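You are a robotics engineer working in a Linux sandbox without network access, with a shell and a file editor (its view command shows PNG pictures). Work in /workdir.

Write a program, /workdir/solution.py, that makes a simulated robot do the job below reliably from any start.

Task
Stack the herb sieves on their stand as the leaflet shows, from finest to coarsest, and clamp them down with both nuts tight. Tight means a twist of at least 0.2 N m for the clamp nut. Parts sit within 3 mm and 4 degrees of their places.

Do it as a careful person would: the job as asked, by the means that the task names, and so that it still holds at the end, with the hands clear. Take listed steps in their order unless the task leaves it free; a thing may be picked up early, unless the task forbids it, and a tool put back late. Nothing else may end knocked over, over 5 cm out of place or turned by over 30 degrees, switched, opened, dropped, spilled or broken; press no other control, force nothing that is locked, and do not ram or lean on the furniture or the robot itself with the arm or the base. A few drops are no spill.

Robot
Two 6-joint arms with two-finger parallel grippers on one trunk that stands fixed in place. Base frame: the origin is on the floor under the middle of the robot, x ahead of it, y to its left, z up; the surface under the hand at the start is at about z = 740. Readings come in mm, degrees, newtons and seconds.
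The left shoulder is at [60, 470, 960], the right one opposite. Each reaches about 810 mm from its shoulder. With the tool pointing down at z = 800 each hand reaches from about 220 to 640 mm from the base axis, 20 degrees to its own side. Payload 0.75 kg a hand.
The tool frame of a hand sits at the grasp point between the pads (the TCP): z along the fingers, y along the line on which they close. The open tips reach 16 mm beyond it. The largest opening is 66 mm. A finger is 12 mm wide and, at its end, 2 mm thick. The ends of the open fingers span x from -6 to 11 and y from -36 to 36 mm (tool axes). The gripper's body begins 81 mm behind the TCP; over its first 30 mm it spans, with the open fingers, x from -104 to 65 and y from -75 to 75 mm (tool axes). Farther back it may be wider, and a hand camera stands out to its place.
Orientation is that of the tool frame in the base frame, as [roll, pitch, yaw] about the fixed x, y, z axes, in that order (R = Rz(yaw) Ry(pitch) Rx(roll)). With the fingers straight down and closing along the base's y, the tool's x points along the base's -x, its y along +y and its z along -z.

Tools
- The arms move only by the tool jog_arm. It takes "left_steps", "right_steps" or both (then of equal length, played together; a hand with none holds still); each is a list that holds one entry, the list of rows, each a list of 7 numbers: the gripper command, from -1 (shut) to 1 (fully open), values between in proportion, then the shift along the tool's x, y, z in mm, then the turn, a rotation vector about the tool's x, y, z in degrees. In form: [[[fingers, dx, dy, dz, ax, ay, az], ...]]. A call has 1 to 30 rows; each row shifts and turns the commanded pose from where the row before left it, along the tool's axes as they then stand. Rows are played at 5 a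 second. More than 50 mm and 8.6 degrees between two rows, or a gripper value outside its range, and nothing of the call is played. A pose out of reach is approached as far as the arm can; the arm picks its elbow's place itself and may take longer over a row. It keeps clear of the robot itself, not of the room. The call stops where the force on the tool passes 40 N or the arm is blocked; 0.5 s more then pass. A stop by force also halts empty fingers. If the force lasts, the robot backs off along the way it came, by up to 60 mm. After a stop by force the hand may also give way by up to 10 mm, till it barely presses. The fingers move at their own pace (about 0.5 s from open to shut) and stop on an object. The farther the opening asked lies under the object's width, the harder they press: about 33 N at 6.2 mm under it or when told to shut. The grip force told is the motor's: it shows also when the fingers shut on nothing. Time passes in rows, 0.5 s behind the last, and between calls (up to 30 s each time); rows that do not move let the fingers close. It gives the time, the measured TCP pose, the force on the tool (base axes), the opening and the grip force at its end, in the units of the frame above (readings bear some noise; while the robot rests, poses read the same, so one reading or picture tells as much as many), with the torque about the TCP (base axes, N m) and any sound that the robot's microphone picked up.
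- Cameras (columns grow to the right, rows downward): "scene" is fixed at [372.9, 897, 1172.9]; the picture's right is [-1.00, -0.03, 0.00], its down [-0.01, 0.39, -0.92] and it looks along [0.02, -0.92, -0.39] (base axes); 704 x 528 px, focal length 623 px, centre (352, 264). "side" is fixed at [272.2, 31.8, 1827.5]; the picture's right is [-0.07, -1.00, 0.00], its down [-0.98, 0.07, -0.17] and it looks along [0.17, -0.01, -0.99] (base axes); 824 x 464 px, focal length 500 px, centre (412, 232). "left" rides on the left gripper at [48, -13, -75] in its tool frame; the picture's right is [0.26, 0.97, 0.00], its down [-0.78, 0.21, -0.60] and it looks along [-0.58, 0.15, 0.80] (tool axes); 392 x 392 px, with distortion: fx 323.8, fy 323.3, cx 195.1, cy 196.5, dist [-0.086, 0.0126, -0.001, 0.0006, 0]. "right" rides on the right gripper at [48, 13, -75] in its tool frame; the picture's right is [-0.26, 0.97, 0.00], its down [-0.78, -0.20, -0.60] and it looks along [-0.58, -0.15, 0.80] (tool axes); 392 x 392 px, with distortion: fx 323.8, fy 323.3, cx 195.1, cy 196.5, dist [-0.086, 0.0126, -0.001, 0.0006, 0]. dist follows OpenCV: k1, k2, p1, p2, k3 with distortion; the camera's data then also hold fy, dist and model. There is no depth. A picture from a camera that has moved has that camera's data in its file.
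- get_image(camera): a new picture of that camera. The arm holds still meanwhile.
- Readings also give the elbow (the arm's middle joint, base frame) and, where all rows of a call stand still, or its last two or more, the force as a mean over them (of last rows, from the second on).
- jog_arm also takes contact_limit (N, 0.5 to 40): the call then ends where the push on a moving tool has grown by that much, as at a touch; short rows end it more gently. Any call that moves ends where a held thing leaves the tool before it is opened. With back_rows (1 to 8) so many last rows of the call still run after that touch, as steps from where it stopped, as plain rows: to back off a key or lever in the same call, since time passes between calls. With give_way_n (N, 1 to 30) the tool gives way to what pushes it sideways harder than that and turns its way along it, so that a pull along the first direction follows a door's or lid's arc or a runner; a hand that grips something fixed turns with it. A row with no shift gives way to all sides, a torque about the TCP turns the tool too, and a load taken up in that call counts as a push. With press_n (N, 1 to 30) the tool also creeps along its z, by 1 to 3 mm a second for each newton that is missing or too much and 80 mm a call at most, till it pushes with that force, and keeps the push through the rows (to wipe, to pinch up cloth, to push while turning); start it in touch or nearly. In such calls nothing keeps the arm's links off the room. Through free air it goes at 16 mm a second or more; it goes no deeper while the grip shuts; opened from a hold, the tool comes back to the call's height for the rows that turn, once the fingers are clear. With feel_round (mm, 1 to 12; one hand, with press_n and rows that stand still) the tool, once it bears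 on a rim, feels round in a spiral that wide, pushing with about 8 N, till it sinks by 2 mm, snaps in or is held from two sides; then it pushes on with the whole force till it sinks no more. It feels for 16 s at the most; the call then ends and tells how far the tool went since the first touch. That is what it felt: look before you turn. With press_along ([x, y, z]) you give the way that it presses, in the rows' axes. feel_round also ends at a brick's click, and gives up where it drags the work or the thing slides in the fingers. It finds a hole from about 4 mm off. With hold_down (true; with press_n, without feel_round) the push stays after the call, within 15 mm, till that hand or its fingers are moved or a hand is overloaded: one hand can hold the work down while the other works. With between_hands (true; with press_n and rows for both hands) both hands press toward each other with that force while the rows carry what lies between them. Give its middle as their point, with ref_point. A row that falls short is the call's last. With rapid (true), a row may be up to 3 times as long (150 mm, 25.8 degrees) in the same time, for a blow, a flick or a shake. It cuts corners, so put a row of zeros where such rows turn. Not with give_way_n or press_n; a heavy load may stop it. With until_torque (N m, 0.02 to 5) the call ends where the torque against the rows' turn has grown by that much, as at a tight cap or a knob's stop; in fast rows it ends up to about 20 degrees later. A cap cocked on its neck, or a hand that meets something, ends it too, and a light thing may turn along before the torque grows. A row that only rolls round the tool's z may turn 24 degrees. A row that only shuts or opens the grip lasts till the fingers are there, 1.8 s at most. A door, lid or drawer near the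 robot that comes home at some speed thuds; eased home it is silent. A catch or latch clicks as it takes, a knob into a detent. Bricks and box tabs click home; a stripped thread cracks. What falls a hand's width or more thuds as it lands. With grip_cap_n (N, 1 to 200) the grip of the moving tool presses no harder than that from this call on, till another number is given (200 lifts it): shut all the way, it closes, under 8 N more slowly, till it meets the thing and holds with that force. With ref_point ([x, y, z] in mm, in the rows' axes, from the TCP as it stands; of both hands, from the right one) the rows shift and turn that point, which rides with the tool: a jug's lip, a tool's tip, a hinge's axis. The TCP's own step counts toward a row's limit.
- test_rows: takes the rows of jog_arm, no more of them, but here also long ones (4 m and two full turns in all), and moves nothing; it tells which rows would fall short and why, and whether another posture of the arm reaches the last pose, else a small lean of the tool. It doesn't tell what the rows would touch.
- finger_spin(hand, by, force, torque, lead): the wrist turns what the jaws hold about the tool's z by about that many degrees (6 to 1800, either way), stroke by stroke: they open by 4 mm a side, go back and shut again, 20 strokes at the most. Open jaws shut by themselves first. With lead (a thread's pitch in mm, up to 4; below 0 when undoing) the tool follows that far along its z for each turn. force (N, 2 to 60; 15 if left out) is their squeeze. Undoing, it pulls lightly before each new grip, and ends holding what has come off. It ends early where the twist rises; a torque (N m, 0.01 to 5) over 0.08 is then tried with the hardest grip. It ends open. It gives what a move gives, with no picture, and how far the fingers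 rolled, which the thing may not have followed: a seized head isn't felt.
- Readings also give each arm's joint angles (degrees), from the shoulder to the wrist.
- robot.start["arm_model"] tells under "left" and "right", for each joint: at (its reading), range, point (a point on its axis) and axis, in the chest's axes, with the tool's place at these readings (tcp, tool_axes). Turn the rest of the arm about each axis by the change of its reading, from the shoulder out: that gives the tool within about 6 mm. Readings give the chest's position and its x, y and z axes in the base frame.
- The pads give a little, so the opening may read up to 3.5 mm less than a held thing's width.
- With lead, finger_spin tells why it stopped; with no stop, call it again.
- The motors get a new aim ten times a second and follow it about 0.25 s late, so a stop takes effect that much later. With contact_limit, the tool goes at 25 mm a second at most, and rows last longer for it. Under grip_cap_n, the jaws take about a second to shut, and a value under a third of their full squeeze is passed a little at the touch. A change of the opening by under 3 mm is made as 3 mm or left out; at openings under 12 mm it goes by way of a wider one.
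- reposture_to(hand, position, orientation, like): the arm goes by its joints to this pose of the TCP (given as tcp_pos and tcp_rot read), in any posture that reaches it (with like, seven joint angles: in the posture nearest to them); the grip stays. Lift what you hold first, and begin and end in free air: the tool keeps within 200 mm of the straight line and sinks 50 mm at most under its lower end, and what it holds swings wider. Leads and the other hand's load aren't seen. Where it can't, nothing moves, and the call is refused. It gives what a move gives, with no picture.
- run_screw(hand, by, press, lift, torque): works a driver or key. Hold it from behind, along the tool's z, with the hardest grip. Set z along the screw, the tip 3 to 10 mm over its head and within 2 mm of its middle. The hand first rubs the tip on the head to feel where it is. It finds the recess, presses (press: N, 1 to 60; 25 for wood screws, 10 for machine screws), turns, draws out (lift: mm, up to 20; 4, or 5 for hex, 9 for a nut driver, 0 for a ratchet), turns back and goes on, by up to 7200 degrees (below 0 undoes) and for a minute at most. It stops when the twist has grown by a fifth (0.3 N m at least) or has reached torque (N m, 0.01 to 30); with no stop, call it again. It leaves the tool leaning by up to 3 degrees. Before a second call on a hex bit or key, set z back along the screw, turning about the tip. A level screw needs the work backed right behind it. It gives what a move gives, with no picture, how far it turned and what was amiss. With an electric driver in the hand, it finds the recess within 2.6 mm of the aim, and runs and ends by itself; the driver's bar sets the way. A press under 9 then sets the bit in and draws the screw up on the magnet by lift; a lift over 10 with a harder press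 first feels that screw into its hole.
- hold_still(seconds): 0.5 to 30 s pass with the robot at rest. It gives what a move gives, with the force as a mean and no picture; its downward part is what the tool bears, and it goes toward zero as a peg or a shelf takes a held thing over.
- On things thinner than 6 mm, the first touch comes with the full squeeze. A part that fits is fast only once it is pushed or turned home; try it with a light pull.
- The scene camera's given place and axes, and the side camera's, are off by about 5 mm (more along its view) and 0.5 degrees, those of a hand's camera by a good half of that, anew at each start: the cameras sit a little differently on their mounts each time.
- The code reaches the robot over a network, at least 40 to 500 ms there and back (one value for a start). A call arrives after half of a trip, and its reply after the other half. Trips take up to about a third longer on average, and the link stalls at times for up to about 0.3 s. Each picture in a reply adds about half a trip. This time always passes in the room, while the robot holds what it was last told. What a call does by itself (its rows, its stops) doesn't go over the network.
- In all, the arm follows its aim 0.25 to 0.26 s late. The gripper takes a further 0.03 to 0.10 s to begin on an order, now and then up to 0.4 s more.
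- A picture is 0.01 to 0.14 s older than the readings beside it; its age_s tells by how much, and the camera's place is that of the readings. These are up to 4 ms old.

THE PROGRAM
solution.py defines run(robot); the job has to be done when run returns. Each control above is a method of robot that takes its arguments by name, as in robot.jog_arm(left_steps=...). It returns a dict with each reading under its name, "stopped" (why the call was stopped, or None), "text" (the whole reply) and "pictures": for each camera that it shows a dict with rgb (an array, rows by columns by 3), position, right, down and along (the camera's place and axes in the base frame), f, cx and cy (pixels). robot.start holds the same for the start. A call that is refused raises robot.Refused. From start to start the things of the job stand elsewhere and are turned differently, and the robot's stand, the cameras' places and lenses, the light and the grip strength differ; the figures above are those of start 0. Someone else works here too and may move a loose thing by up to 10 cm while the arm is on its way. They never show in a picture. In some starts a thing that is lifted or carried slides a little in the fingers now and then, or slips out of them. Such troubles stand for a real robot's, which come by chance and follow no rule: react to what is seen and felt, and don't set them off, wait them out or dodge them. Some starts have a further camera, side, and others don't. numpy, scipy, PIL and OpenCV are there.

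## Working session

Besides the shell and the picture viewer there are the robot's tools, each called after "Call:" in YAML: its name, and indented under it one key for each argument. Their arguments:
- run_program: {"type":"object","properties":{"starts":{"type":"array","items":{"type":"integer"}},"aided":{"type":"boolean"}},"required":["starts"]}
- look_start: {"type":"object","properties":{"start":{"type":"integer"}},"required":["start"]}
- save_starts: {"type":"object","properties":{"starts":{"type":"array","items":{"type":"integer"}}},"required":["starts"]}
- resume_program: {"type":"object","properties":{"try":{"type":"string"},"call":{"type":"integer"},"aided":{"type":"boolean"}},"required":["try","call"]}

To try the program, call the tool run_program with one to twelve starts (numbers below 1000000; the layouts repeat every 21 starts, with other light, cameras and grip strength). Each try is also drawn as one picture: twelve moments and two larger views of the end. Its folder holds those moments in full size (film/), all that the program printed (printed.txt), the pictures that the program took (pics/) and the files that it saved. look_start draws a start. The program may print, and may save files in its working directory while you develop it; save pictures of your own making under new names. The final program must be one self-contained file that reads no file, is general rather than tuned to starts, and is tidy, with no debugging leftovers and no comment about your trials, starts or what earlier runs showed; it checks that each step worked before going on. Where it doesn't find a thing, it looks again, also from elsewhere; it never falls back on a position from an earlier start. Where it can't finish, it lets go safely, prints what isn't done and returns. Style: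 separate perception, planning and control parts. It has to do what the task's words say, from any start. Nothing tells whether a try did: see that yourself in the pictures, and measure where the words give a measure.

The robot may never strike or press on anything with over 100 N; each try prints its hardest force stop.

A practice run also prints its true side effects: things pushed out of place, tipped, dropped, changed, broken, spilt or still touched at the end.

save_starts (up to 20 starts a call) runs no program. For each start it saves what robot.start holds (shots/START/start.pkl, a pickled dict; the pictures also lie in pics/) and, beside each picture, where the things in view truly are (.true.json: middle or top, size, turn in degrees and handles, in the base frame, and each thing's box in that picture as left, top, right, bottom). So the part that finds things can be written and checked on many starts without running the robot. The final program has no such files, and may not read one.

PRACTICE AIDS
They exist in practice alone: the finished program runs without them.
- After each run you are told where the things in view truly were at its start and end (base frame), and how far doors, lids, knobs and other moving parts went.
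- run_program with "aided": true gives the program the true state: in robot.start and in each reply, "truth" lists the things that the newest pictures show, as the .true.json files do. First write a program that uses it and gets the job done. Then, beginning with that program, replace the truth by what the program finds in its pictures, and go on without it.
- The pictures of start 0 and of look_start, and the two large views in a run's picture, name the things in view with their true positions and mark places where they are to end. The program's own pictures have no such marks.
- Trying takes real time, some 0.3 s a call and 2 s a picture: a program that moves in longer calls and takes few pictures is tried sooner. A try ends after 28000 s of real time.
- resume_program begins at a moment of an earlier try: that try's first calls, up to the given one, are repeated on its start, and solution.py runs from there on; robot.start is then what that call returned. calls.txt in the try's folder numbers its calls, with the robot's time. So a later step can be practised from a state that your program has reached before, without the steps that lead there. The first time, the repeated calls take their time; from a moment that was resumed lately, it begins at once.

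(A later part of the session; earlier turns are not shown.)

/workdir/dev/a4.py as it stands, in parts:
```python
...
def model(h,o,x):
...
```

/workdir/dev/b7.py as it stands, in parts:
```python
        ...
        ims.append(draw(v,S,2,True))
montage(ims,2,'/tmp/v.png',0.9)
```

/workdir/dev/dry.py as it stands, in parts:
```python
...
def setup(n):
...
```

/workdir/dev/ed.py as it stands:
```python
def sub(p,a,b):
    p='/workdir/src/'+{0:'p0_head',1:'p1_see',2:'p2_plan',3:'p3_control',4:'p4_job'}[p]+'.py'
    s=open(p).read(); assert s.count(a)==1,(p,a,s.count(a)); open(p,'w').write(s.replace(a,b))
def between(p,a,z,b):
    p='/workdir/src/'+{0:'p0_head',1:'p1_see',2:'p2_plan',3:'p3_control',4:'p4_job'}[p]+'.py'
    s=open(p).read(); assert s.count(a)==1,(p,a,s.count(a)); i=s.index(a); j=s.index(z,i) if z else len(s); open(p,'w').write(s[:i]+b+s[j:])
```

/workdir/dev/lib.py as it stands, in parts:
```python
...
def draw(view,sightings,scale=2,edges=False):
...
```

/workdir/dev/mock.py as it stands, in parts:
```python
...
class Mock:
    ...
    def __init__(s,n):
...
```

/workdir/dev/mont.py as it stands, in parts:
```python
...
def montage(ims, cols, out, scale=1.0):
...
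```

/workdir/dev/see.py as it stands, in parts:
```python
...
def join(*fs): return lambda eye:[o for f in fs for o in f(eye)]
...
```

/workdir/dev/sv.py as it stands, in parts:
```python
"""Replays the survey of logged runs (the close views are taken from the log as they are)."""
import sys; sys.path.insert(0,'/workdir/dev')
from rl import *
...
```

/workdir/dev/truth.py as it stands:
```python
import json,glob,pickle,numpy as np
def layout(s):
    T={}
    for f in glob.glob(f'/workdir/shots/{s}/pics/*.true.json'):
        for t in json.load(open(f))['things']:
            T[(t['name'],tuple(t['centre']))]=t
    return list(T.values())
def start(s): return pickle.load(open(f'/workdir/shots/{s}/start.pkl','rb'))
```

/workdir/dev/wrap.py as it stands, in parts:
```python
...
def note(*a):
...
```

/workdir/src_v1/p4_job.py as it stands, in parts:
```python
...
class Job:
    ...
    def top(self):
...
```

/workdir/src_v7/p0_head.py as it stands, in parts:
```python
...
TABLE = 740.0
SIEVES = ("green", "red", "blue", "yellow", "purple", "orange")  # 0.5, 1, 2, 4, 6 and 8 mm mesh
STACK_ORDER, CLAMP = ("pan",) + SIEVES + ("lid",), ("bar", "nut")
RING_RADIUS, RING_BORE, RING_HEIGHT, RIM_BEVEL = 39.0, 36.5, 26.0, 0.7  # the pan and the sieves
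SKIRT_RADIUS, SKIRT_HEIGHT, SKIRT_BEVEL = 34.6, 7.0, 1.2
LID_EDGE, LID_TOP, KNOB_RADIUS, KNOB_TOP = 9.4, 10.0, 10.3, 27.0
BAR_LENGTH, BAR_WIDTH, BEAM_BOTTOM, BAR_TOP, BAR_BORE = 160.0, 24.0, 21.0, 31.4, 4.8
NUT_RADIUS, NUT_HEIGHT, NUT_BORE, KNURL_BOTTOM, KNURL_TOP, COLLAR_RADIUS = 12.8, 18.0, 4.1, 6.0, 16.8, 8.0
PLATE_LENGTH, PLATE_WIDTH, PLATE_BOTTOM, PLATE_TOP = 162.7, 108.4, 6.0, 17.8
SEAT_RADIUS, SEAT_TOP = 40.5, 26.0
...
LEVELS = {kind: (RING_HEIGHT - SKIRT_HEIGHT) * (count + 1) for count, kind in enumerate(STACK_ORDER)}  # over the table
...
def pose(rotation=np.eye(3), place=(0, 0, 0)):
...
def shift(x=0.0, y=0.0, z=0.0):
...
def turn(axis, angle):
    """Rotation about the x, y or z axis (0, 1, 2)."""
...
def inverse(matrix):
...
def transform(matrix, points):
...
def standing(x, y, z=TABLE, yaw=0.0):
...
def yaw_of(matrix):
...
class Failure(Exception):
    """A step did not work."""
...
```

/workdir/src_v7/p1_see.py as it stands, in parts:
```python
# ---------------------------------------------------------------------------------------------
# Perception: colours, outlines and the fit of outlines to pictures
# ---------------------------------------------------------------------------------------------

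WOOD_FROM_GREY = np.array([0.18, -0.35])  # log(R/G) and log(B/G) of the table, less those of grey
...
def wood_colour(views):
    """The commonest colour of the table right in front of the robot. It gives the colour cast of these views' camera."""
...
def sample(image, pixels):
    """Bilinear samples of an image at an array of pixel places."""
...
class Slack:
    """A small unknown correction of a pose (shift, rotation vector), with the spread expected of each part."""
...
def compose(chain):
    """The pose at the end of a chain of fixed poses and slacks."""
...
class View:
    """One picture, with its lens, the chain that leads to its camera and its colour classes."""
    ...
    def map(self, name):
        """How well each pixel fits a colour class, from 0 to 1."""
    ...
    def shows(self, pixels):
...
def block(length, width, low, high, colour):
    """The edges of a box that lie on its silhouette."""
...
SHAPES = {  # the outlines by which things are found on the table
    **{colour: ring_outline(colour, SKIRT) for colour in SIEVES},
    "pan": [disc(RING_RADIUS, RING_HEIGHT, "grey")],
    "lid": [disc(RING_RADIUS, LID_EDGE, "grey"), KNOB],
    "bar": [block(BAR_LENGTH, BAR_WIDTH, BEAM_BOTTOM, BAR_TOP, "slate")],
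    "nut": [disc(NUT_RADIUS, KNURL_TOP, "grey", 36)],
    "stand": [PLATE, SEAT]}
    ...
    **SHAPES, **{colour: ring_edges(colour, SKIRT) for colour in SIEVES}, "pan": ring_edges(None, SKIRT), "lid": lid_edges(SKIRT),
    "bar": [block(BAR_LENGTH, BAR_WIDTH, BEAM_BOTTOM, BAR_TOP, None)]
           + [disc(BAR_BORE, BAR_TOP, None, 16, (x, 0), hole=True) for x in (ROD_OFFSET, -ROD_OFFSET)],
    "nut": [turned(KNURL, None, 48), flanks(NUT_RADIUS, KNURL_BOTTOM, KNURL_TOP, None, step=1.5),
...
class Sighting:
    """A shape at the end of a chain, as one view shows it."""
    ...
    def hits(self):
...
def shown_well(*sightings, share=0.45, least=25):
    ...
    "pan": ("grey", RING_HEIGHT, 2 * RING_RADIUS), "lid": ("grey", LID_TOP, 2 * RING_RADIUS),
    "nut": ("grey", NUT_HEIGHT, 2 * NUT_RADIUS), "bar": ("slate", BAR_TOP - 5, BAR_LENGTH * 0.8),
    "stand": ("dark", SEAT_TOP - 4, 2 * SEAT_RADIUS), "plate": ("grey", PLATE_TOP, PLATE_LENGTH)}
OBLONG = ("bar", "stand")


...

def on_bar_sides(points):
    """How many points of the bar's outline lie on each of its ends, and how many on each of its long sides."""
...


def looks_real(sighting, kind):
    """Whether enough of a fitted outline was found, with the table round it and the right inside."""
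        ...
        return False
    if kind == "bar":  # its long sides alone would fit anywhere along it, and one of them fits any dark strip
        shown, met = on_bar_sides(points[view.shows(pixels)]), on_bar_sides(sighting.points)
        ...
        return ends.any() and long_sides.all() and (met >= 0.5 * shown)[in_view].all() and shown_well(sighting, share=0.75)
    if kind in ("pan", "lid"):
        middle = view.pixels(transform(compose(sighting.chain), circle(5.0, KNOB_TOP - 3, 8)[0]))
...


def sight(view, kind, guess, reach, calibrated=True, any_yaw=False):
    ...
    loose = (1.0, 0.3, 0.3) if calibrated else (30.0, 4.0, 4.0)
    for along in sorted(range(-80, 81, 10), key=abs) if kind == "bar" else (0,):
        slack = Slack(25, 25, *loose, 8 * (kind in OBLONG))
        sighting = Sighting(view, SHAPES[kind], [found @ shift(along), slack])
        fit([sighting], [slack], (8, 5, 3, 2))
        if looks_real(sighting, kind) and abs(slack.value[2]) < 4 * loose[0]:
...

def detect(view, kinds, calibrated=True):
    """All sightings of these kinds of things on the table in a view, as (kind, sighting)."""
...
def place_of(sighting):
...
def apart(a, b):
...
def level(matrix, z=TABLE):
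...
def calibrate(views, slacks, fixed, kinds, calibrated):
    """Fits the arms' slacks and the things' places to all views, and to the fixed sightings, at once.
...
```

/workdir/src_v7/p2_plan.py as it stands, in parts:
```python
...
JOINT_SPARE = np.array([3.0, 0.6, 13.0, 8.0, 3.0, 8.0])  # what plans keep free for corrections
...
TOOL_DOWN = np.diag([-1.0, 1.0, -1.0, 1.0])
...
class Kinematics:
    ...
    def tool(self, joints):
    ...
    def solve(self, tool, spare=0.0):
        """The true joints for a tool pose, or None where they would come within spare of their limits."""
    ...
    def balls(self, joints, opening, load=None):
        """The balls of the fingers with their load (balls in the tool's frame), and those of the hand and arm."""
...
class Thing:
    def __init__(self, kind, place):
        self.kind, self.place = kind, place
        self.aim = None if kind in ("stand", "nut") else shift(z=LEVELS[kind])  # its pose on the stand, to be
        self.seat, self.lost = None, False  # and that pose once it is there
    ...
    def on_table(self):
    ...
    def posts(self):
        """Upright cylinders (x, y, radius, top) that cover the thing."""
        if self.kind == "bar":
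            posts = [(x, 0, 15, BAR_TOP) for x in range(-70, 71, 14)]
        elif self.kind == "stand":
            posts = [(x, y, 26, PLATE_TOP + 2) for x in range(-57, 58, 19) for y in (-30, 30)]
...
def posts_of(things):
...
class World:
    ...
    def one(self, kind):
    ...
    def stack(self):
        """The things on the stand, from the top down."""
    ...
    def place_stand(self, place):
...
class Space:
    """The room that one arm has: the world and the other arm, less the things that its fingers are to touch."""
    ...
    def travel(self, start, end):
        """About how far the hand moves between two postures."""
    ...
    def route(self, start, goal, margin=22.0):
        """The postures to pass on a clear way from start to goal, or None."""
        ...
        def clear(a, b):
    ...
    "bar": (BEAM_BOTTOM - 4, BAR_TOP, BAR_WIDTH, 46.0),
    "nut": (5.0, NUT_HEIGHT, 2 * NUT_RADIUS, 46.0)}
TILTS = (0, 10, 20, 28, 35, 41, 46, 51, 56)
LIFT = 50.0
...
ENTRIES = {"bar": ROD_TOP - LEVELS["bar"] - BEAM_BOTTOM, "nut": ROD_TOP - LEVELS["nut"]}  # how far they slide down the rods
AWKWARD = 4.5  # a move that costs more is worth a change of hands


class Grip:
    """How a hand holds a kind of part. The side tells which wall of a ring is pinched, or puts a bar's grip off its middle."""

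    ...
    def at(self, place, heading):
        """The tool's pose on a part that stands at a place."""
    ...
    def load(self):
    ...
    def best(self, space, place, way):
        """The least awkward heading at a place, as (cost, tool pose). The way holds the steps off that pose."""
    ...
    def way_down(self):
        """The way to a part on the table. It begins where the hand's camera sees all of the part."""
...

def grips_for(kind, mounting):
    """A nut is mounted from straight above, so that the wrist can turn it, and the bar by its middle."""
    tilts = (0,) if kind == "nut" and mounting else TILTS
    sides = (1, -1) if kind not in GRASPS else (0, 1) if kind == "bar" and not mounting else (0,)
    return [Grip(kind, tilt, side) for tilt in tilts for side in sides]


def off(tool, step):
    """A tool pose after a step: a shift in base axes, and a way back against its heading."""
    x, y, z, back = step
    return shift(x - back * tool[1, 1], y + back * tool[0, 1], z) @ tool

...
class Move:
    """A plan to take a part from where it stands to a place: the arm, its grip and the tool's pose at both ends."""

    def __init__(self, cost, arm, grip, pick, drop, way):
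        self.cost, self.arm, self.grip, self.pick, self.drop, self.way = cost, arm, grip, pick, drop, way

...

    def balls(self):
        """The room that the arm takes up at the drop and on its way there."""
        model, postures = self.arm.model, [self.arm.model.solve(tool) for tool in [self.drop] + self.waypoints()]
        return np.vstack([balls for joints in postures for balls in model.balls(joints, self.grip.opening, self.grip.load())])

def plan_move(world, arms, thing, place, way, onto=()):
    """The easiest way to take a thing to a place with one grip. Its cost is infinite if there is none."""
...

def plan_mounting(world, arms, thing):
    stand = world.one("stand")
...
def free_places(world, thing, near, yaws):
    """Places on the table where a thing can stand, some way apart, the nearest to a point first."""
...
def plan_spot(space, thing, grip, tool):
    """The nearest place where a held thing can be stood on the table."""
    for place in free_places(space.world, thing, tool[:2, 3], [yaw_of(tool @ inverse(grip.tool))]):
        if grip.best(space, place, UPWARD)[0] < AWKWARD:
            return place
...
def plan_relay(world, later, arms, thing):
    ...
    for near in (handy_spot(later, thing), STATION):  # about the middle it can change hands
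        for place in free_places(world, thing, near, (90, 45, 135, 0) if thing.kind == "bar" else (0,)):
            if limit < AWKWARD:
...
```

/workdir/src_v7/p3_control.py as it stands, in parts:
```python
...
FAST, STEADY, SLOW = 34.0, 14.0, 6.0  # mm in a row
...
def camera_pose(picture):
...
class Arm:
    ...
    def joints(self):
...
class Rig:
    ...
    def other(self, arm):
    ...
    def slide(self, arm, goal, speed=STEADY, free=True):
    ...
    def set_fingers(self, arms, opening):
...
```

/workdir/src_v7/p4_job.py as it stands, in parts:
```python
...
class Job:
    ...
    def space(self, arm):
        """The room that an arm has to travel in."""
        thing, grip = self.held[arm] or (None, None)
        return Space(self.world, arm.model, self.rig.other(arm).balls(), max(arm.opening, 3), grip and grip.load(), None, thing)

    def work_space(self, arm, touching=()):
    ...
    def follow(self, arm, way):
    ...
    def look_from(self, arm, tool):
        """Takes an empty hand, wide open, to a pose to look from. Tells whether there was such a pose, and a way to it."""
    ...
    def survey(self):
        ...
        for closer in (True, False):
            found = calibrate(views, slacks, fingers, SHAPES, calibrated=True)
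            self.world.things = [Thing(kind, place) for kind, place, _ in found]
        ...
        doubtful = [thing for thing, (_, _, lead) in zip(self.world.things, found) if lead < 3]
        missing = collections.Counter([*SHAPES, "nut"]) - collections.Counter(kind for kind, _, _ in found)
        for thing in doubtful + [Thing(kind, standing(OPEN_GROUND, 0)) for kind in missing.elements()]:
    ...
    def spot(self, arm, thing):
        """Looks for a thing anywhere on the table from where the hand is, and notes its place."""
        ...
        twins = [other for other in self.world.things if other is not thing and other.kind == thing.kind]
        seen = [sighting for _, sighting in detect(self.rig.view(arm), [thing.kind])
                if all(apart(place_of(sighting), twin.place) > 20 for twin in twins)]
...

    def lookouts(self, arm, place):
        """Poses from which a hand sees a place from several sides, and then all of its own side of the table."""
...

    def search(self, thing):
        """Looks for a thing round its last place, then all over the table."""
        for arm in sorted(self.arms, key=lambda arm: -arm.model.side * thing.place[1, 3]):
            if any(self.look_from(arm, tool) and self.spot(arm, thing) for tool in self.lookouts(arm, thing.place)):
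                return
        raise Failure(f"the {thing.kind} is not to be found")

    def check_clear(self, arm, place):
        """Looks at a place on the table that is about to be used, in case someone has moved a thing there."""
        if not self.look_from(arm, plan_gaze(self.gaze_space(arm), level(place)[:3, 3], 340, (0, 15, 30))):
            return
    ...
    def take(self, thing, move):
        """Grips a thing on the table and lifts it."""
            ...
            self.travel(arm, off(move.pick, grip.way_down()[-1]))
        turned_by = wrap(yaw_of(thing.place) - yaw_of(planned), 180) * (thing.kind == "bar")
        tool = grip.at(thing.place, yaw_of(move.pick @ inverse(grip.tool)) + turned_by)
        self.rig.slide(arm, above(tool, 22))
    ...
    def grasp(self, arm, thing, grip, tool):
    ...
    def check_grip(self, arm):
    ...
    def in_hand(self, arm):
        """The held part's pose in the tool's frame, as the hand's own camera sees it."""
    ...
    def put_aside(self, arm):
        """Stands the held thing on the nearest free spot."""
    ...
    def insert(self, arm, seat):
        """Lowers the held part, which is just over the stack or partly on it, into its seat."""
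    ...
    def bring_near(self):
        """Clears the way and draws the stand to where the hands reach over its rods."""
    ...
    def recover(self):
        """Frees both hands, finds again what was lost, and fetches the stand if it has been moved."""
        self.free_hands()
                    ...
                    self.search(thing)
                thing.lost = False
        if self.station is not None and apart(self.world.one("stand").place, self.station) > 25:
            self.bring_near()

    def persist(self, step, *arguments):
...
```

```bash
cd /workdir && cat > /tmp/e1.py <<'P'
import sys; sys.path.insert(0,'/workdir/dev')
from ed import *
sub(0,'''BAR_LENGTH, BAR_WIDTH, BEAM_BOTTOM, BAR_TOP, BAR_BORE = 160.0, 24.0, 21.0, 31.4, 4.8
''','''BAR_LENGTH, BAR_WIDTH, BEAM_BOTTOM, BAR_TOP, BAR_BORE, FOOT_OFFSET = 160.0, 24.0, 21.0, 31.4, 4.8, 25.0
BEAMS = {  # width, bottom and top of the beam: with the bar on its feet, and on its side with its feet along y
    "bar": (BAR_WIDTH, BEAM_BOTTOM, BAR_TOP), "fallen bar": (BAR_TOP - BEAM_BOTTOM, 0.0, BAR_WIDTH)}
''')
sub(0,'''STACK_ORDER, CLAMP = ("pan",) + SIEVES + ("lid",), ("bar", "nut")
''','''STACK_ORDER, CLAMP = ("pan",) + SIEVES + ("lid",), ("bar", "nut")
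KINDS = STACK_ORDER + CLAMP + ("stand",)
''')
sub(1,'''    "bar": [block(BAR_LENGTH, BAR_WIDTH, BEAM_BOTTOM, BAR_TOP, "slate")],
''','''    **{kind: [block(BAR_LENGTH, *beam, "slate")] for kind, beam in BEAMS.items()},
''')
sub(1,'''    "bar": [block(BAR_LENGTH, BAR_WIDTH, BEAM_BOTTOM, BAR_TOP, None)]
''','''    "bar": [block(BAR_LENGTH, *BEAMS["bar"], None)]
''')
sub(1,'''    "nut": ("grey", NUT_HEIGHT, 2 * NUT_RADIUS), "bar": ("slate", BAR_TOP - 5, BAR_LENGTH * 0.8),
    "stand": ("dark", SEAT_TOP - 4, 2 * SEAT_RADIUS), "plate": ("grey", PLATE_TOP, PLATE_LENGTH)}
OBLONG = ("bar", "stand")
''','''    **{kind: ("slate", (bottom + top) / 2, BAR_LENGTH * 0.8) for kind, (_, bottom, top) in BEAMS.items()},
    "nut": ("grey", NUT_HEIGHT, 2 * NUT_RADIUS), "stand": ("dark", SEAT_TOP - 4, 2 * SEAT_RADIUS),
    "plate": ("grey", PLATE_TOP, PLATE_LENGTH)}
OBLONG = (*BEAMS, "stand")
''')
between(1,'def on_bar_sides(points):','def looks_real','''def on_beam_sides(points, kind):
    """How many points of the beam's outline lie on each of its ends, and how many on each of its long sides."""
    half = np.array([BAR_LENGTH, BEAMS[kind][0]]) / 2
    return np.array([(side * points[:, :2] > half - 0.5).sum(0) for side in (1, -1)]).T


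def feet_show(sighting):
    """Whether both of a fallen bar's feet stick out from its beam along y, and nothing does the other way."""
    view = sighting.view
    feet = [[(x, y, BAR_WIDTH / 2 + 4) for x in (FOOT_OFFSET, -FOOT_OFFSET)] for y in (BEAM_BOTTOM, -BEAM_BOTTOM)]
    pixels = view.pixels(transform(place_of(sighting), feet))
    ahead, behind = sample(view.map("slate"), pixels)
    return view.shows(pixels).all() and ahead.min() > 0.6 and behind.max() < 0.4


''')
between(1,'    if kind == "bar":  # its long sides alone','    if kind in ("pan", "lid"):','''    if kind == "fallen bar" and not feet_show(sighting):
        return False
    if kind in BEAMS:  # its long sides alone would fit anywhere along it, and one of them fits any dark strip
        shown, met = on_beam_sides(points[view.shows(pixels)], kind), on_beam_sides(sighting.points, kind)
        ends, long_sides = in_view = shown >= 4
        return ends.any() and long_sides.all() and (met >= 0.5 * shown)[in_view].all() and shown_well(sighting, share=0.75)
''')
sub(1,'''    for along in sorted(range(-80, 81, 10), key=abs) if kind == "bar" else (0,):
        slack = Slack(25, 25, *loose, 8 * (kind in OBLONG))
        sighting = Sighting(view, SHAPES[kind], [found @ shift(along), slack])
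''','''    shifts = sorted(range(-80, 81, 10), key=abs) if kind in BEAMS else (0,)
    for along, flip in itertools.product(shifts, (0, 180) if kind == "fallen bar" else (0,)):
        slack = Slack(25, 25, *loose, 8 * (kind in OBLONG))
        sighting = Sighting(view, SHAPES[kind], [found @ standing(along, 0, 0, flip), slack])
''')
P
python3 /tmp/e1.py && cat > dev/c1.py <<'P'
from lib import *
import time
d='/workdir/runs/041_start125/pics/'
names=sorted([f[:-5] for f in os.listdir(d) if f.endswith('.json') and ('left' in f or 'right' in f)],key=lambda n:int(n.split('_')[0]))
def mk(n):
    j=json.load(open(d+n+'.json')); j['rgb']=cv2.imread(d+n+'.png')[...,::-1].copy()
    side=1 if 'left' in n else -1
    cam=camera_pose(j)
    m=pose(np.array([[0.26*side,0.97,0],[-0.78,0.21*side,-0.6],[-0.58,0.15*side,0.8]]).T,(48,-13*side,-75))
    u,_,v=np.linalg.svd(m[:3,:3]); m[:3,:3]=u@v
    return j,[cam@inverse(m)],[m]
wood={s:wood_colour([View(j,WOOD_FROM_GREY,h,m,66) for j,h,m in map(mk,[n for n in names if s in n][1:9])]) for s in('left','right')}
ims=[]
for n in names:
    i=int(n.split('_')[0])
    if not int(sys.argv[1])<=i<=int(sys.argv[2]): continue
    j,h,m=mk(n); v=View(j,wood[n.split('_')[1]],h,m,66); t=time.process_time()
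    f=detect(v,list(BEAMS),calibrated=False)
    print(n,round(time.process_time()-t,1),end=' ')
    for k,s in f:
        p=place_of(s); e=inverse(p)@compose(v.chain)[:,3]; print('|',k,p[:3,3].round(),round(yaw_of(p),1),s.hits(),s.expected,'across',round(math.degrees(math.atan2(e[1],e[2]))),end='')
    print()
    im=draw(v,[s for _,s in f],1); cv2.putText(im,n+' '+','.join(k for k,_ in f),(5,20),0,0.6,(0,0,255),2); ims.append(im)
montage(ims[:20],5,'/tmp/v.png')
P
cd dev && python3 c1.py 440 535
```

```text
442_right 0.9 | bar [481. 490. 764.] 76.6 71 92 across -5
443_left 1.0 
447_left 0.6 | bar [504. 261. 744.] 131.1 63 63 across 5
457_left 0.4 | bar [505. 241. 735.] 130.7 87 92 across 8
460_left 0.6 | bar [503. 261. 743.] 130.5 63 63 across 4
469_left 0.3 | fallen bar [477. 233. 741.] -50.7 73 92 across 4
471_left 0.3 | fallen bar [478. 232. 746.] -50.7 81 92 across -13
473_left 0.3 | fallen bar [484. 231. 746.] -50.7 79 92 across -21
475_left 0.3 | fallen bar [483. 217. 745.] -51.0 80 92 across -23
478_left 0.5 
480_left 0.4 | bar [581. 215. 580.] 129.7 39 51 across 18
482_left 0.3 | fallen bar [488. 238. 746.] -51.0 71 83 across -18
484_left 0.4 
486_left 0.3 | fallen bar [473. 253. 747.] -50.9 58 74 across 27
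488_left 0.5 
491_left 1.3 | bar [1028.  615.  623.] -5.5 82 92 across -23
493_left 0.9 
495_left 0.7 | fallen bar [474. 219. 747.] -50.6 76 92 across -29
497_left 0.0 
499_left 0.5 | bar [1095.  640.  633.] 177.0 83 92 across 49
501_left 0.6 | fallen bar [483. 233. 737.] -50.9 60 79 across -8
503_left 0.8 | bar [538. 232. 672.] 129.5 53 64 across 27
506_right 0.5 
508_right 0.4 
510_right 0.4 
512_right 0.0 
514_right 0.8 | bar [1060. -420.  654.] 83.5 78 92 across 72
516_right 0.5 
519_right 0.9 
521_right 1.3 
523_right 2.1 
525_right 0.9 
527_right 1.1 
529_right 0.9 
531_right 0.7 
533_right 0.0 
535_left 0.3 | fallen bar [477. 233. 740.] -50.8 70 92 across 4
```

View /tmp/v.png

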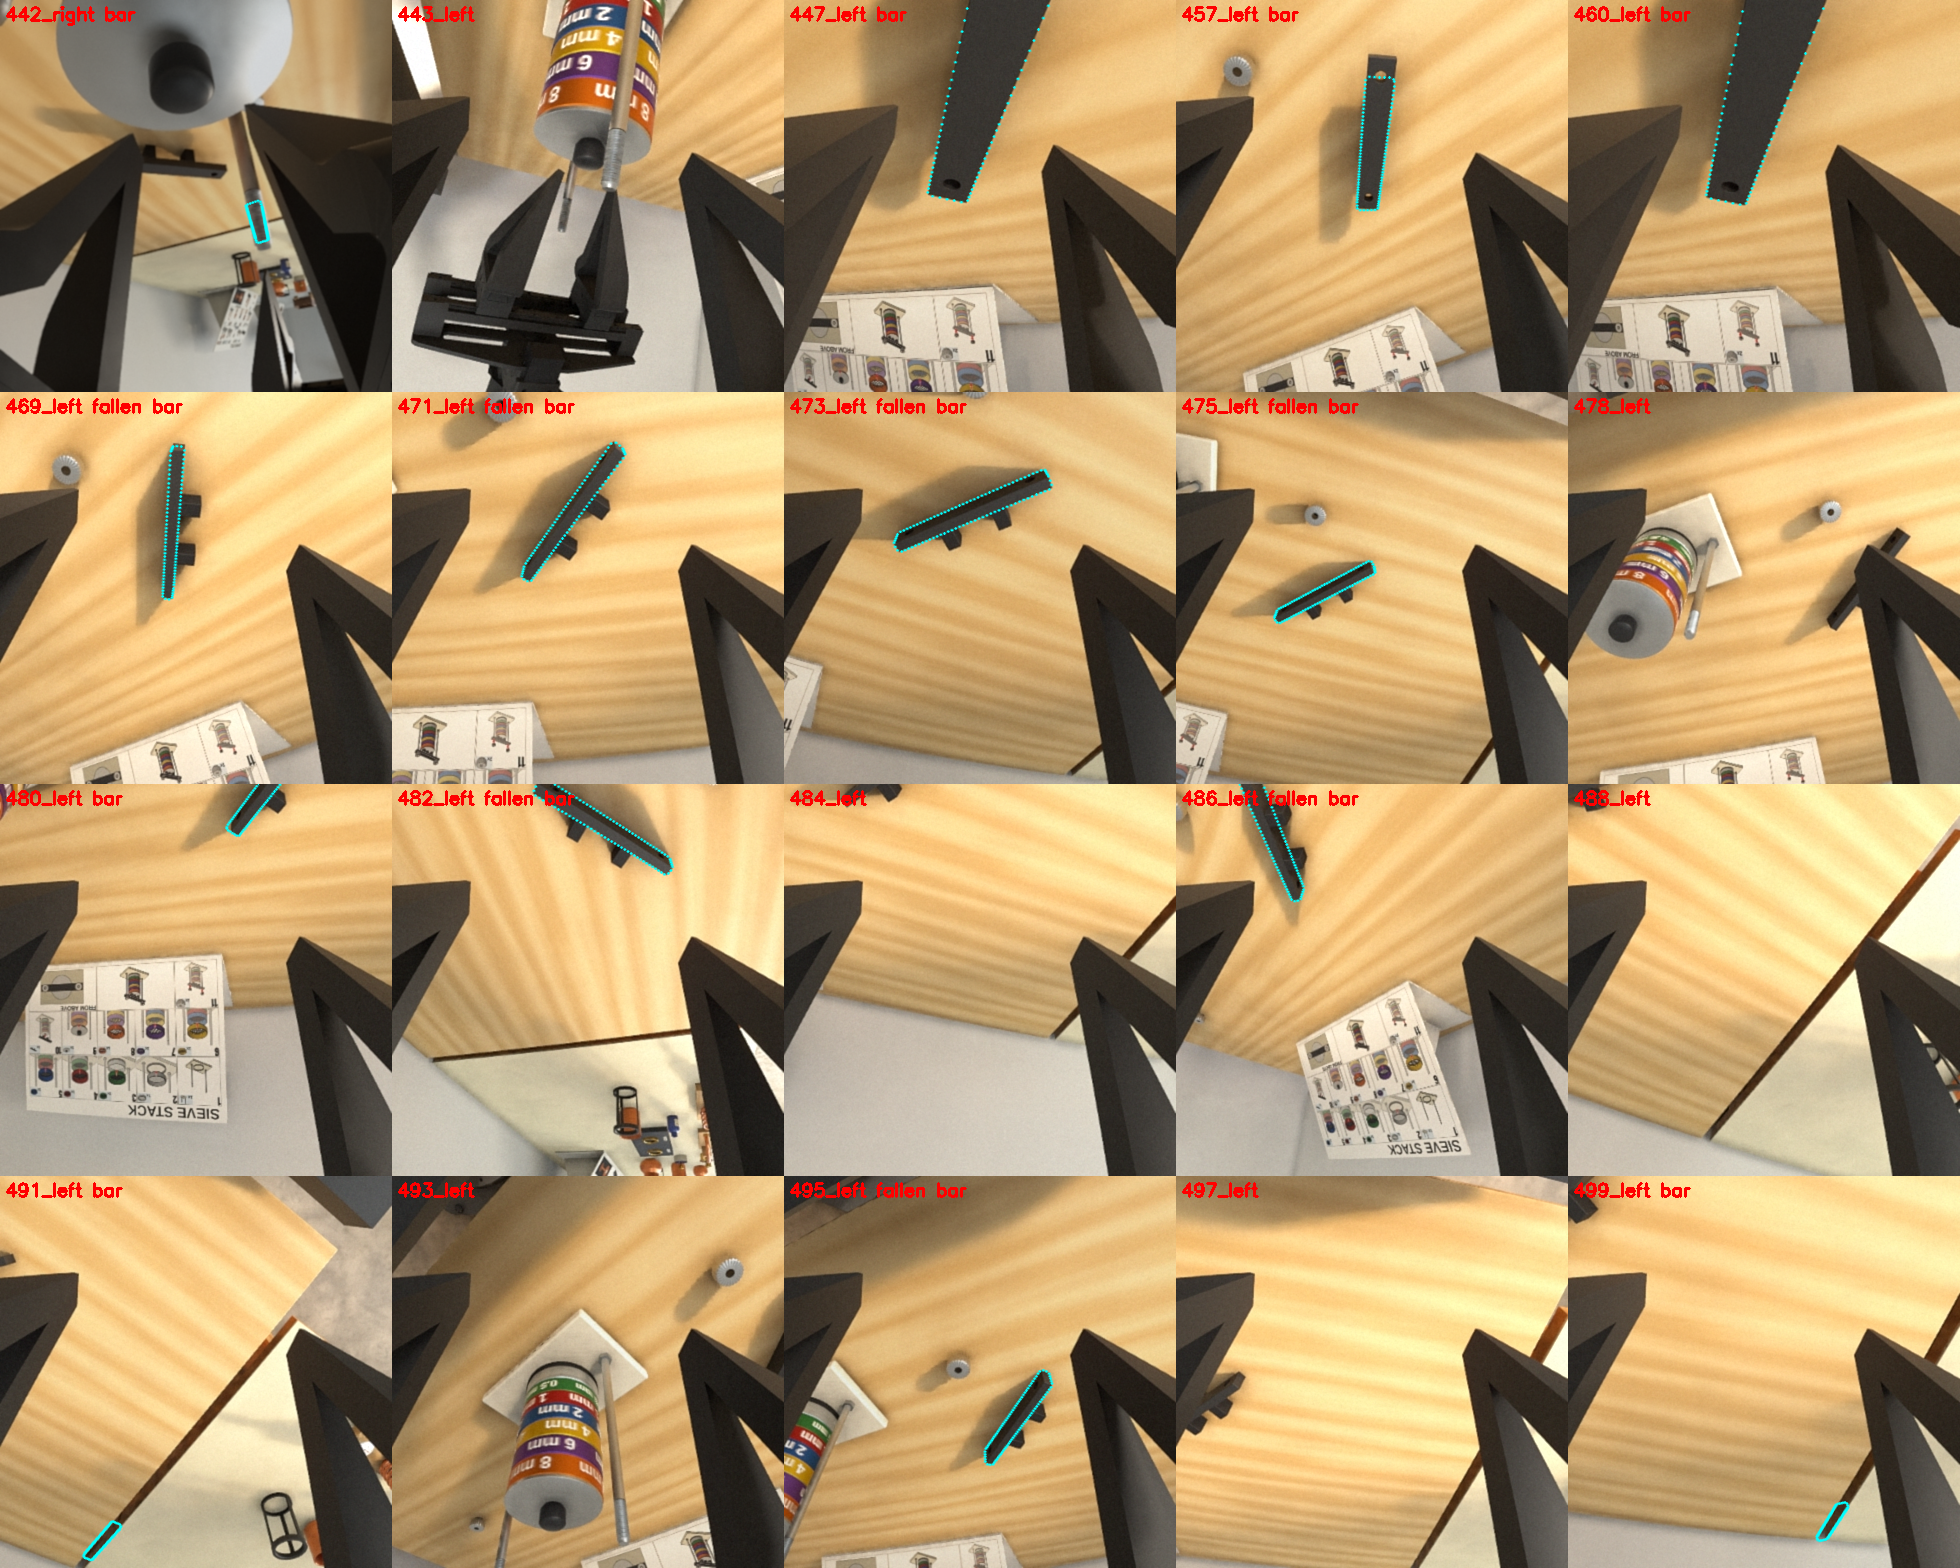

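```bash
cd /workdir/dev && ls -la /tmp/barviews.pkl && cat > c2.py <<'P'
from lib import *
import time
D=pickle.load(open('/tmp/barviews.pkl','rb')); t0=time.process_time(); n=0
for run,i,p,wood,h,m,op,T in D:
    v=View(p,wood,[h],[m],op)
    f=detect(v,['fallen bar'])
    if f:
        up=detect(v,['bar']); s=f[0][1]; P=place_of(s); e=inverse(P)@compose(v.chain)[:,3]
        print(run,i,'both' if up else 'ONLY',P[:3,3].round(),T and T['centre'],s.hits(),s.expected,'across',round(math.degrees(math.atan2(e[1],e[2]))),flush=True)
print(len(D),'cpu',time.process_time()-t0)
P
nohup python3 c2.py > /tmp/c2.txt 2>&1 &
sleep 2; cd /workdir; cat > /tmp/e2.py <<'P'
import sys; sys.path.insert(0,'/workdir/dev')
from ed import *
sub(2,'''    if kind == "bar":
        return np.array([(x, 0, 25, 12.0) for x in range(-68, 69, 17)] + [(x, 0, 11, 12.0) for x in (-25, 25)])
''','''    if kind in BEAMS:
        height, feet = (25, [(0, 11)]) if kind == "bar" else (12, [(16, 12), (-16, 12)])  # those may point either way
        beam = [(x, 0, height) for x in range(-68, 69, 17)]
        return np.array([(*middle, 12.0) for middle in beam + [(x, *foot) for x in (-FOOT_OFFSET, FOOT_OFFSET) for foot in feet]])
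''')
sub(2,'''        if self.kind == "bar":
            posts = [(x, 0, 15, BAR_TOP) for x in range(-70, 71, 14)]
''','''        if self.kind in BEAMS:
            posts = [(x, 0, 15, BAR_TOP) for x in range(-70, 71, 14)]
            posts += [(x, 15, 15, BAR_WIDTH) for x in (-FOOT_OFFSET, FOOT_OFFSET) if self.kind == "fallen bar"]
''')
sub(2,'''    "nut": (5.0, NUT_HEIGHT, 2 * NUT_RADIUS, 46.0)}
''','''    "fallen bar": (9.0, BAR_WIDTH, BAR_TOP - BEAM_BOTTOM, 34.0),
    "nut": (5.0, NUT_HEIGHT, 2 * NUT_RADIUS, 46.0)}
''')
sub(2,'''        if self.kind == "bar":
            return [yaw_of(place), yaw_of(place) + 180]
''','''        if self.kind in BEAMS:
            return [yaw_of(place), yaw_of(place) + 180]
''')
between(2,'def grips_for(kind, mounting):','def off(tool, step):','''def grips_for(kind, mounting):
    """A nut is mounted from straight above, so that the wrist can turn it, and the bar by its middle.

    A fallen bar is taken beyond one of its feet.
    """
    tilts = (0,) if kind == "nut" and mounting else TILTS
    sides = {"lid": (0,), "bar": (0,) if mounting else (0, 1), "fallen bar": (1.6,), "nut": (0,)}.get(kind, (1, -1))
    return [Grip(kind, tilt, side) for tilt in tilts for side in sides]


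''')
between(2,'def plan_move(world, arms, thing, place, way, onto=()):','def plan_mounting','''def picks(world, arms, thing, mounting=False):
    """The beginnings of all moves: each arm and grip that can take a thing where it is."""
    under = [thing] + ([] if thing.on_table() else world.stack() + [world.one("stand")])
    for arm, grip in itertools.product(arms, grips_for(thing.kind, mounting)):
        cost, pick = grip.best(Space(world, arm.model, None, grip.opening, touching=under), thing.place, grip.way_down())
        if cost < math.inf:
            yield Move(cost + grip.cost + 0.7 * thing.failed[arm.name, grip.tilt, grip.side], arm, grip, pick)


def plan_move(world, arms, thing, place, way, onto=()):
    """The easiest way to take a thing to a place with one grip. Its cost is infinite if there is none."""
    moves = list(picks(world, arms, thing, mounting=bool(onto)))
    for move in moves:
        space = Space(world, move.arm.model, None, move.grip.opening, move.grip.load(), touching=onto, carried=thing)
        cost, move.drop = move.grip.best(space, place, way)
        move.cost, move.way = move.cost + cost, way
    return min(moves + [Move(math.inf)], key=lambda move: move.cost)


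''')
sub(2,'''    def __init__(self, cost, arm, grip, pick, drop, way):
''','''    def __init__(self, cost, arm=None, grip=None, pick=None, drop=None, way=()):
''')
sub(2,'''    for place in free_places(space.world, thing, tool[:2, 3], [yaw_of(tool @ inverse(grip.tool))]):
''','''    yaws = [yaw_of(tool @ inverse(grip.tool))] + BAR_YAWS * (thing.kind in BEAMS)
    for place in free_places(space.world, thing, tool[:2, 3], yaws):
''')
sub(2,'''(90, 45, 135, 0) if thing.kind == "bar" else (0,)):''','''BAR_YAWS if thing.kind == "bar" else [0]):''')
sub(2,'''AWKWARD = 4.5  # a move that costs more is worth a change of hands
''','''AWKWARD = 4.5  # a move that costs more is worth a change of hands
BAR_YAWS = [90, 45, 135, 0]
UPRIGHT = shift(0, (BEAM_BOTTOM + BAR_TOP) / 2, BAR_WIDTH / 2) @ turn(0, 90)  # the bar's frame in that of the fallen bar
WITHDRAWN = shift(z=-60)  # a hand before or after it holds what the other one holds
''')
sub(2,'''# ---------------------------------------------------------------------------------------------
# Planning: hands on the rods
''','''def meetings():
    """Poses of the fallen bar in the air between the arms, rolled part of the way onto its feet."""
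    places = itertools.product((330, 420, 510), (-170, 0, 170), (860, 940, 1020), range(0, 360, 30))
    return [standing(*place) @ turn(0, -roll) for place in places for roll in (25, 45, 65)]


def plan_handover(world, arms, thing):
    """How one hand passes the fallen bar to the other, which faces it and takes the bar from its top. Gives both moves."""
    grips = grips_for("bar", mounting=False)
    for giving in sorted(picks(world, arms, thing), key=lambda move: move.cost):
        giver, taker, holding = giving.arm, arms[giving.arm is arms[0]], inverse(thing.place) @ giving.pick
        facing = UPRIGHT @ turn(2, yaw_of(holding @ TOOL_DOWN) + 180)
        space = Space(world, giver.model, None, giving.grip.opening, giving.grip.load(), carried=thing)
        taking = Move(math.inf)
        for place in meetings():
            drop = place @ holding
            cost = space.cost([drop, drop, drop @ WITHDRAWN], least=20.0) + (place[2, 3] - TABLE) / 200
            if cost < taking.cost:
                others = np.vstack(giver.model.balls(giver.model.solve(drop), giving.grip.opening))
                room = Space(world, taker.model, others, grips[0].opening, carried=thing)
                for grip in grips:
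                    pick = place @ facing @ grip.tool
                    total = cost + grip.cost + room.cost([pick, pick @ WITHDRAWN])
                    if total < taking.cost:
                        giving.drop, taking = drop, Move(total, taker, grip, pick)
        if taking.cost < math.inf:
            return giving, taking
    raise Failure("the hands cannot stand the fallen bar up")


# ---------------------------------------------------------------------------------------------
# Planning: hands on the rods
''')
sub(3,'''    def balls(self):
        return np.vstack(self.model.balls(self.joints(), self.opening))
''','''    def balls(self, load=None):
        return np.vstack(self.model.balls(self.joints(), self.opening, load))
''')
sub(4,'''        thing, grip = self.held[arm] or (None, None)
        return Space(self.world, arm.model, self.rig.other(arm).balls(), max(arm.opening, 3), grip and grip.load(), None, thing)
''','''        other = self.rig.other(arm)
        thing, grip = self.held[arm] or (None, None)
        others = other.balls(self.held[other] and self.held[other][1].load())
        return Space(self.world, arm.model, others, max(arm.opening, 3), grip and grip.load(), None, thing)
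''')
sub(4,'calibrate(views, slacks, fingers, SHAPES, calibrated=True)','calibrate(views, slacks, fingers, KINDS, calibrated=True)')
sub(4,'collections.Counter([*SHAPES, "nut"])','collections.Counter([*KINDS, "nut"])')
between(4,'        seen = [sighting for _, sighting in detect(self.rig.view(arm), [thing.kind])','    def lookouts','''        seen = [(kind, sighting) for kind, sighting in detect(self.rig.view(arm), BEAMS if thing.kind in BEAMS else [thing.kind])
                if all(apart(place_of(sighting), twin.place) > 20 for twin in twins)]
        if len({kind for kind, _ in seen}) != 1:  # from halfway above, the bar looks the same on its feet as on its side
            return False
        thing.kind, best = max(seen, key=lambda pair: pair[1].hits())
        thing.place = level(place_of(best))
        return True

''')
between(4,'    def search(self, thing):','    def check_clear','''    def search(self, thing):
        """Looks for a thing round its last place, then all over the table."""
        kind, arms = thing.kind, sorted(self.arms, key=lambda arm: -arm.model.side * thing.place[1, 3])
        looks = ((arm, tool) for arm in arms for tool in self.lookouts(arm, thing.place))
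        if not any(self.look_from(arm, tool) and self.spot(arm, thing) for arm, tool in looks):
            raise Failure(f"the {kind} is not to be found")
        if thing.kind != kind:
            raise Failure("the bar has tipped over")

''')
sub(4,'180) * (thing.kind == "bar")\n        tool = grip.at','180) * (thing.kind in BEAMS)\n        tool = grip.at')
sub(4,'''    # -----------------------------------------------------------------------------------------
    # The job: stacking
''','''    def stand_up(self, thing):
        """Takes the fallen bar, passes it to the other hand and stands it on its feet."""
        giving, taking = plan_handover(self.world, self.arms, thing)
        giver, taker = giving.arm, taking.arm
        note("handover", giver.name, giving.grip.tilt, giving.drop[:3, 3], taking.grip.tilt, taking.grip.side, taking.cost)
        self.take(thing, giving)
        thing.lost = True  # till it stands again
        reach = self.in_hand(giver) @ giving.grip.tool @ inverse(giving.drop) @ taking.pick  # the taker, from the giver
        self.rig.set_fingers([taker], taking.grip.opening)
        self.travel(taker, taking.pick @ WITHDRAWN)
        self.follow(giver, self.space(giver).route(giver.joints(), giver.model.solve(giving.drop)))
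        self.check_grip(giver)
        leaving = taking
        try:
            self.rig.slide(taker, giver.tool() @ reach @ shift(z=-25))
            self.grasp(taker, thing, taking.grip, giver.tool() @ reach)
            leaving, thing.kind = giving, "bar"
        finally:
            self.rig.set_fingers([leaving.arm], leaving.grip.opening)
            self.held[leaving.arm] = None
            self.rig.slide(leaving.arm, leaving.arm.tool() @ WITHDRAWN, SLOW)
        self.put_aside(taker)
        thing.lost = False

    # -----------------------------------------------------------------------------------------
    # The job: stacking
''')
sub(4,'''        """Frees both hands, finds again what was lost, and fetches the stand if it has been moved."""''','''        """Frees both hands, finds again what was lost, rights a fallen bar and fetches the stand if it has been moved."""''')
sub(4,'''                thing.lost = False
        if self.station is not None''','''                thing.lost = False
            if thing.kind == "fallen bar":
                self.stand_up(thing)
        if self.station is not None''')
P
python3 /tmp/e2.py; sed -n 12,40p dev/t4.py; cat dev/mock.py | head -60
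```

```text
-rw-r--r-- 1 agent agent 635693969 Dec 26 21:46 /tmp/barviews.pkl
    for x,y,r,_ in posts_of(w.things): tall&=np.hypot(GRID[...,0]-x,GRID[...,1]-y)>r+15
    w.to_edge=ndimage.distance_transform_edt(~(tall|(GRID[...,0]<205)|(abs(GRID[...,1]-sy)>480)))*CELL
    w.to_tall=(ndimage.distance_transform_edt(~tall)-ndimage.distance_transform_edt(tall))*CELL; w.tall_top=TABLE+TALL
    class R: start=truth.start(n)
    return w,Rig(R)
if __name__=='__main__':
  for n in map(int,sys.argv[1:]):
    w,rig=true_world(n); st=w.one('stand'); out=[]; t=time.time()
    for i,k in enumerate(STACK_ORDER):
        th=w.one(k); place=st.place@shift(z=18.2+18*i); onto=[x for x in w.things if x.fitted or x is st]
        way=[(0,0,22),(-55,0,25),(-110,0,30)]
        m=plan_move(w,rig.arms,th,place,way,onto)
        if not m:
            try: r=plan_relay(w,rig.arms,th,place,way,onto); th.place=level(r.drop@inverse(r.grip.tool)); out.append(f'relay{th.place[:2,3].round()}'); m=plan_move(w,rig.arms,th,place,way,onto)
            except Failure: pass
        out.append(f'{k[:3]}:{m.arm.name[0]}{m.grip.tilt}/{m.cost:.1f}' if m else k+':NONE'); th.place=place; th.fitted=True
    print(n,st.place[:2,3],' '.join(out),round(time.time()-t))
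"""Kinematic dry run; pictures are the start's."""
import sys,runpy,os; sys.path.insert(0,'/workdir/dev')
from lib import *
import truth
from scipy.spatial.transform import Rotation as Rot
class Refused(Exception): pass
class Mock:
    Refused=Refused
    def __init__(s,n):
        s.start=truth.start(n); s.start['truth']=truth.layout(n); s.o=dict(s.start)
        s.P={h:read_pose(s.o,h) for h in('left','right')}
    def jog_arm(s,**k):
        for h,side in(('left',1),('right',-1)):
            if h+'_steps' in k:
                rows=k[h+'_steps'][0]; assert len(rows)<=30
                for r in rows:
                    assert np.linalg.norm(r[1:4])<=50 and (np.linalg.norm(r[4:])<=8.6 or (r[4]==r[5]==0 and abs(r[6])<=24)) and abs(r[0])<=1,r
                    s.P[h]=s.P[h]@nudge(r[1:])
                    if backward(np.array([60,470*side,960.]),s.P[h]) is None: print('OUT OF REACH',h,file=sys.stderr)
                s.o[h+'_tcp_pos']=list(s.P[h][:3,3]); s.o[h+'_tcp_rot']=list(Rot.from_matrix(s.P[h][:3,:3]).as_euler('xyz',degrees=True))
        return dict(s.o)
    def __getattr__(s,n): return lambda **k: dict(s.o)
if __name__=='__main__':
    os.chdir('/tmp'); runpy.run_path('/workdir/solution.py')['run'](Mock(int(sys.argv[1])))
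```

```bash
cd /workdir && python3 - <<'P'
import sys; sys.path.insert(0,'/workdir/dev')
from ed import *
sub(2,'''        self.aim = None if kind in ("stand", "nut") else shift(z=LEVELS[kind])  # its pose on the stand, to be''','''        self.aim = shift(z=LEVELS[kind]) if kind in (*STACK_ORDER, "bar") else None  # its pose on the stand, to be''')
P
cat > dev/c3.py <<'P'
import dry,time
from lib import *
np.set_printoptions(precision=0,legacy='1.25')
for n in map(int,sys.argv[2:]):
  for flip in (0,180):
    job,calls,notes=dry.setup(n); w=job.world; bar=w.one('bar'); job.rig.robot.Refused=KeyboardInterrupt
    job.search=lambda t:None
    if sys.argv[1]=='late':
        for k in STACK_ORDER: w.one(k).seat=shift(z=LEVELS[k])
        w.place_stand(w.one('stand').place)
        job.bring_near()
    bar.kind='fallen bar'; bar.place=bar.place@turn(2,flip)@shift(0,-36); was=bar.place
    grasp=job.grasp
    def g(arm,thing,grip,tool): job._w=grip.width; grasp(arm,thing,grip,tool)
    job.grasp=g
    t=time.process_time(); notes.clear(); calls[:]=0,0
    try: job.recover(); out='ok'
    except Failure as f: out='FAIL '+str(f)
    print(n,flip,was[:2,3],round(yaw_of(was)),out,notes,'->',bar.place[:2,3],round(yaw_of(bar.place)),calls,round(time.process_time()-t),flush=True)
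P
cd dev; timeout 560 python3 c3.py early 0 1 2 3 4 5 6 7 8 9 10; cat /tmp/c2.txt
```

```text
0 0 [377. 128.] -170 ok ['handover left 0 [319.  51. 883.] 35 0 2.014902027696904'] -> [330.   0.] 90 [24, 183] 3
0 180 [389.  58.] 10 ok ['handover left 0 [348. 221. 878.] 35 0 1.963378576215836'] -> [320. 160.] 90 [22, 187] 2
1 0 [387. -99.] 155 ok ['handover right 0 [ 348. -221.  878.] 35 0 1.963640594680811'] -> [ 360. -150.] -45 [23, 205] 2
1 180 [ 357. -165.] -25 ok ['handover right 0 [319. -51. 883.] 35 0 2.0145045275572127'] -> [340. -50.] 0 [26, 205] 3
2 0 [384.  70.] -88 ok ['handover left 0 [348. 221. 878.] 35 0 1.9643670016617403'] -> [400. 120.] 90 [23, 202] 2
2 180 [456.  72.] 92 FAIL the hands cannot stand the fallen bar up [] -> [456.  72.] 92 [0, 0] 0
3 0 [376.  66.] -103 ok ['handover right 10 [ 348. -219.  878.] 35 0 1.911185047568552'] -> [ 320. -160.] -45 [23, 200] 2
3 180 [446.  50.] 77 ok ['handover right 20 [319. 121. 884.] 28 0 1.6533257590479056'] -> [330. 170.] 90 [24, 204] 2
4 0 [401. -16.] 139 ok ['handover left 0 [319.  51. 883.] 35 0 2.0163089696332586'] -> [330.   0.] 45 [25, 219] 3
4 180 [353. -70.] -41 ok ['handover left 10 [348. 219. 878.] 35 0 1.9262216150057854'] -> [410. 100.] 90 [22, 195] 2
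5 0 [ 618. -157.] -103 FAIL the hands cannot stand the fallen bar up [] -> [ 618. -157.] -103 [0, 0] 0
5 180 [ 688. -173.] 77 FAIL the hands cannot stand the fallen bar up [] -> [ 688. -173.] 77 [0, 0] 0
6 0 [ 360. -165.] -177 ok ['handover right 0 [319. -51. 883.] 35 0 2.014969430616903'] -> [340.  30.] 0 [24, 201] 2
6 180 [ 364. -237.] 3 ok ['handover right 0 [319. -51. 883.] 35 0 2.0149694306168957'] -> [340.  30.] 0 [23, 183] 2
7 0 [ 371. -159.] -75 ok ['handover right 0 [ 348. -221.  878.] 35 0 1.9641254907296646'] -> [ 370. -140.] -90 [23, 204] 1
7 180 [ 441. -141.] 105 ok ['handover right 0 [312. -51. 878.] 35 0 2.19861985247029'] -> [330.   0.] -90 [22, 172] 2
8 0 [ 451. -100.] 77 FAIL the hands cannot stand the fallen bar up [] -> [ 451. -100.] 77 [0, 0] 0
8 180 [381. -84.] -103 ok ['handover right 0 [ 348. -221.  878.] 35 0 1.9624683333426283'] -> [ 370. -140.] -90 [23, 201] 1
9 0 [361. -91.] -169 ok ['handover right 0 [312. -51. 878.] 35 0 2.19822119637472'] -> [330.  -0.] -135 [23, 192] 2
9 180 [ 375. -161.] 11 ok ['handover right 0 [312. -51. 878.] 35 0 2.19822119637472'] -> [330.  -0.] -135 [23, 174] 2
10 0 [ 437. -201.] 38 ok ['handover right 0 [319. -51. 883.] 35 0 2.016239706584553'] -> [310.  -0.] -90 [22, 166] 2
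10 180 [ 393. -145.] -142 ok ['handover right 0 [ 348. -221.  878.] 35 0 1.9632216771201307'] -> [ 370. -140.] -90 [23, 197] 2
```

```bash
cd /workdir/dev; cat > c4.py <<'P'
import dry,time
from lib import *
np.set_printoptions(precision=0,legacy='1.25')
for n,flip in ((2,180),(5,0),(5,180),(8,0)):
    job,calls,notes=dry.setup(n); w=job.world; bar=w.one('bar')
    bar.kind='fallen bar'; bar.place=bar.place@turn(2,flip)@shift(0,-36)
    mine,posts=bar.posts(),posts_of([t for t in w.things if t is not bar])
    print(n,flip,'gap to others',(np.linalg.norm(mine[:, None, :2] - posts[:, :2], axis=2) - mine[:, None, 2] - posts[:, 2]).min())
    for arm in job.arms:
      for h in (0,180):
        out=[]
        for g in grips_for('fallen bar',False):
            sp=Space(w,arm.model,None,g.opening,touching=[bar]); t=g.at(bar.place,yaw_of(bar.place)+h)
            js=[arm.model.solve(x,JOINT_SPARE) for x in [t]+[off(t,s) for s in g.way_down()]]
            out.append('-' if any(j is None for j in js) else '%.0f'%min(map(sp.gap,js)))
        print('  ',arm.name,h,out)
P
python3 c4.py; cat /tmp/c2.txt
```

```text
2 180 gap to others -9.727220882932297
   left 0 ['-', '-', '-', '-', '-', '-', '-', '-', '-']
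   left 180 ['-11', '-15', '-16', '-10', '-10', '-10', '-11', '-11', '-11']
   right 0 ['-', '-', '-10', '-10', '-10', '-10', '-11', '-11', '-11']
   right 180 ['-', '-', '-', '-', '-', '-', '-', '-', '-']
5 0 gap to others 11.210408350915351
   left 0 ['-', '-', '-', '-', '-', '-', '-', '-', '-']
   left 180 ['-', '-', '-', '-', '-', '-', '-', '-', '-']
   right 0 ['-', '-', '-', '-', '-', '-', '-', '-', '-']
   right 180 ['-', '1', '-3', '-4', '-4', '-3', '0', '1', '-1']
5 180 gap to others 46.5094893278919
   left 0 ['-', '-', '-', '-', '-', '-', '-', '-', '-']
   left 180 ['-', '-', '-', '-', '-', '-', '-', '-', '-']
   right 0 ['-', '-', '-', '-', '-', '-', '-', '-', '-']
   right 180 ['-', '-', '-', '-', '-', '-', '-', '-', '-']
8 0 gap to others -17.823646050524953
   left 0 ['-', '-', '-', '-', '-', '-', '-', '-', '-']
   left 180 ['-', '-', '-', '-', '-', '-15', '-15', '-11', '-11']
   right 0 ['1', '0', '-1', '-0', '1', '2', '2', '2', '3']
   right 180 ['-11', '-', '-', '-', '-', '-', '-', '-', '-']
033_start31 177 ONLY [659. 384. 740.] [400.0, -195.0, 755.0] 73 92 across 5
033_start31 184 ONLY [672. 407. 740.] [400.0, -195.0, 755.0] 84 92 across 1
```

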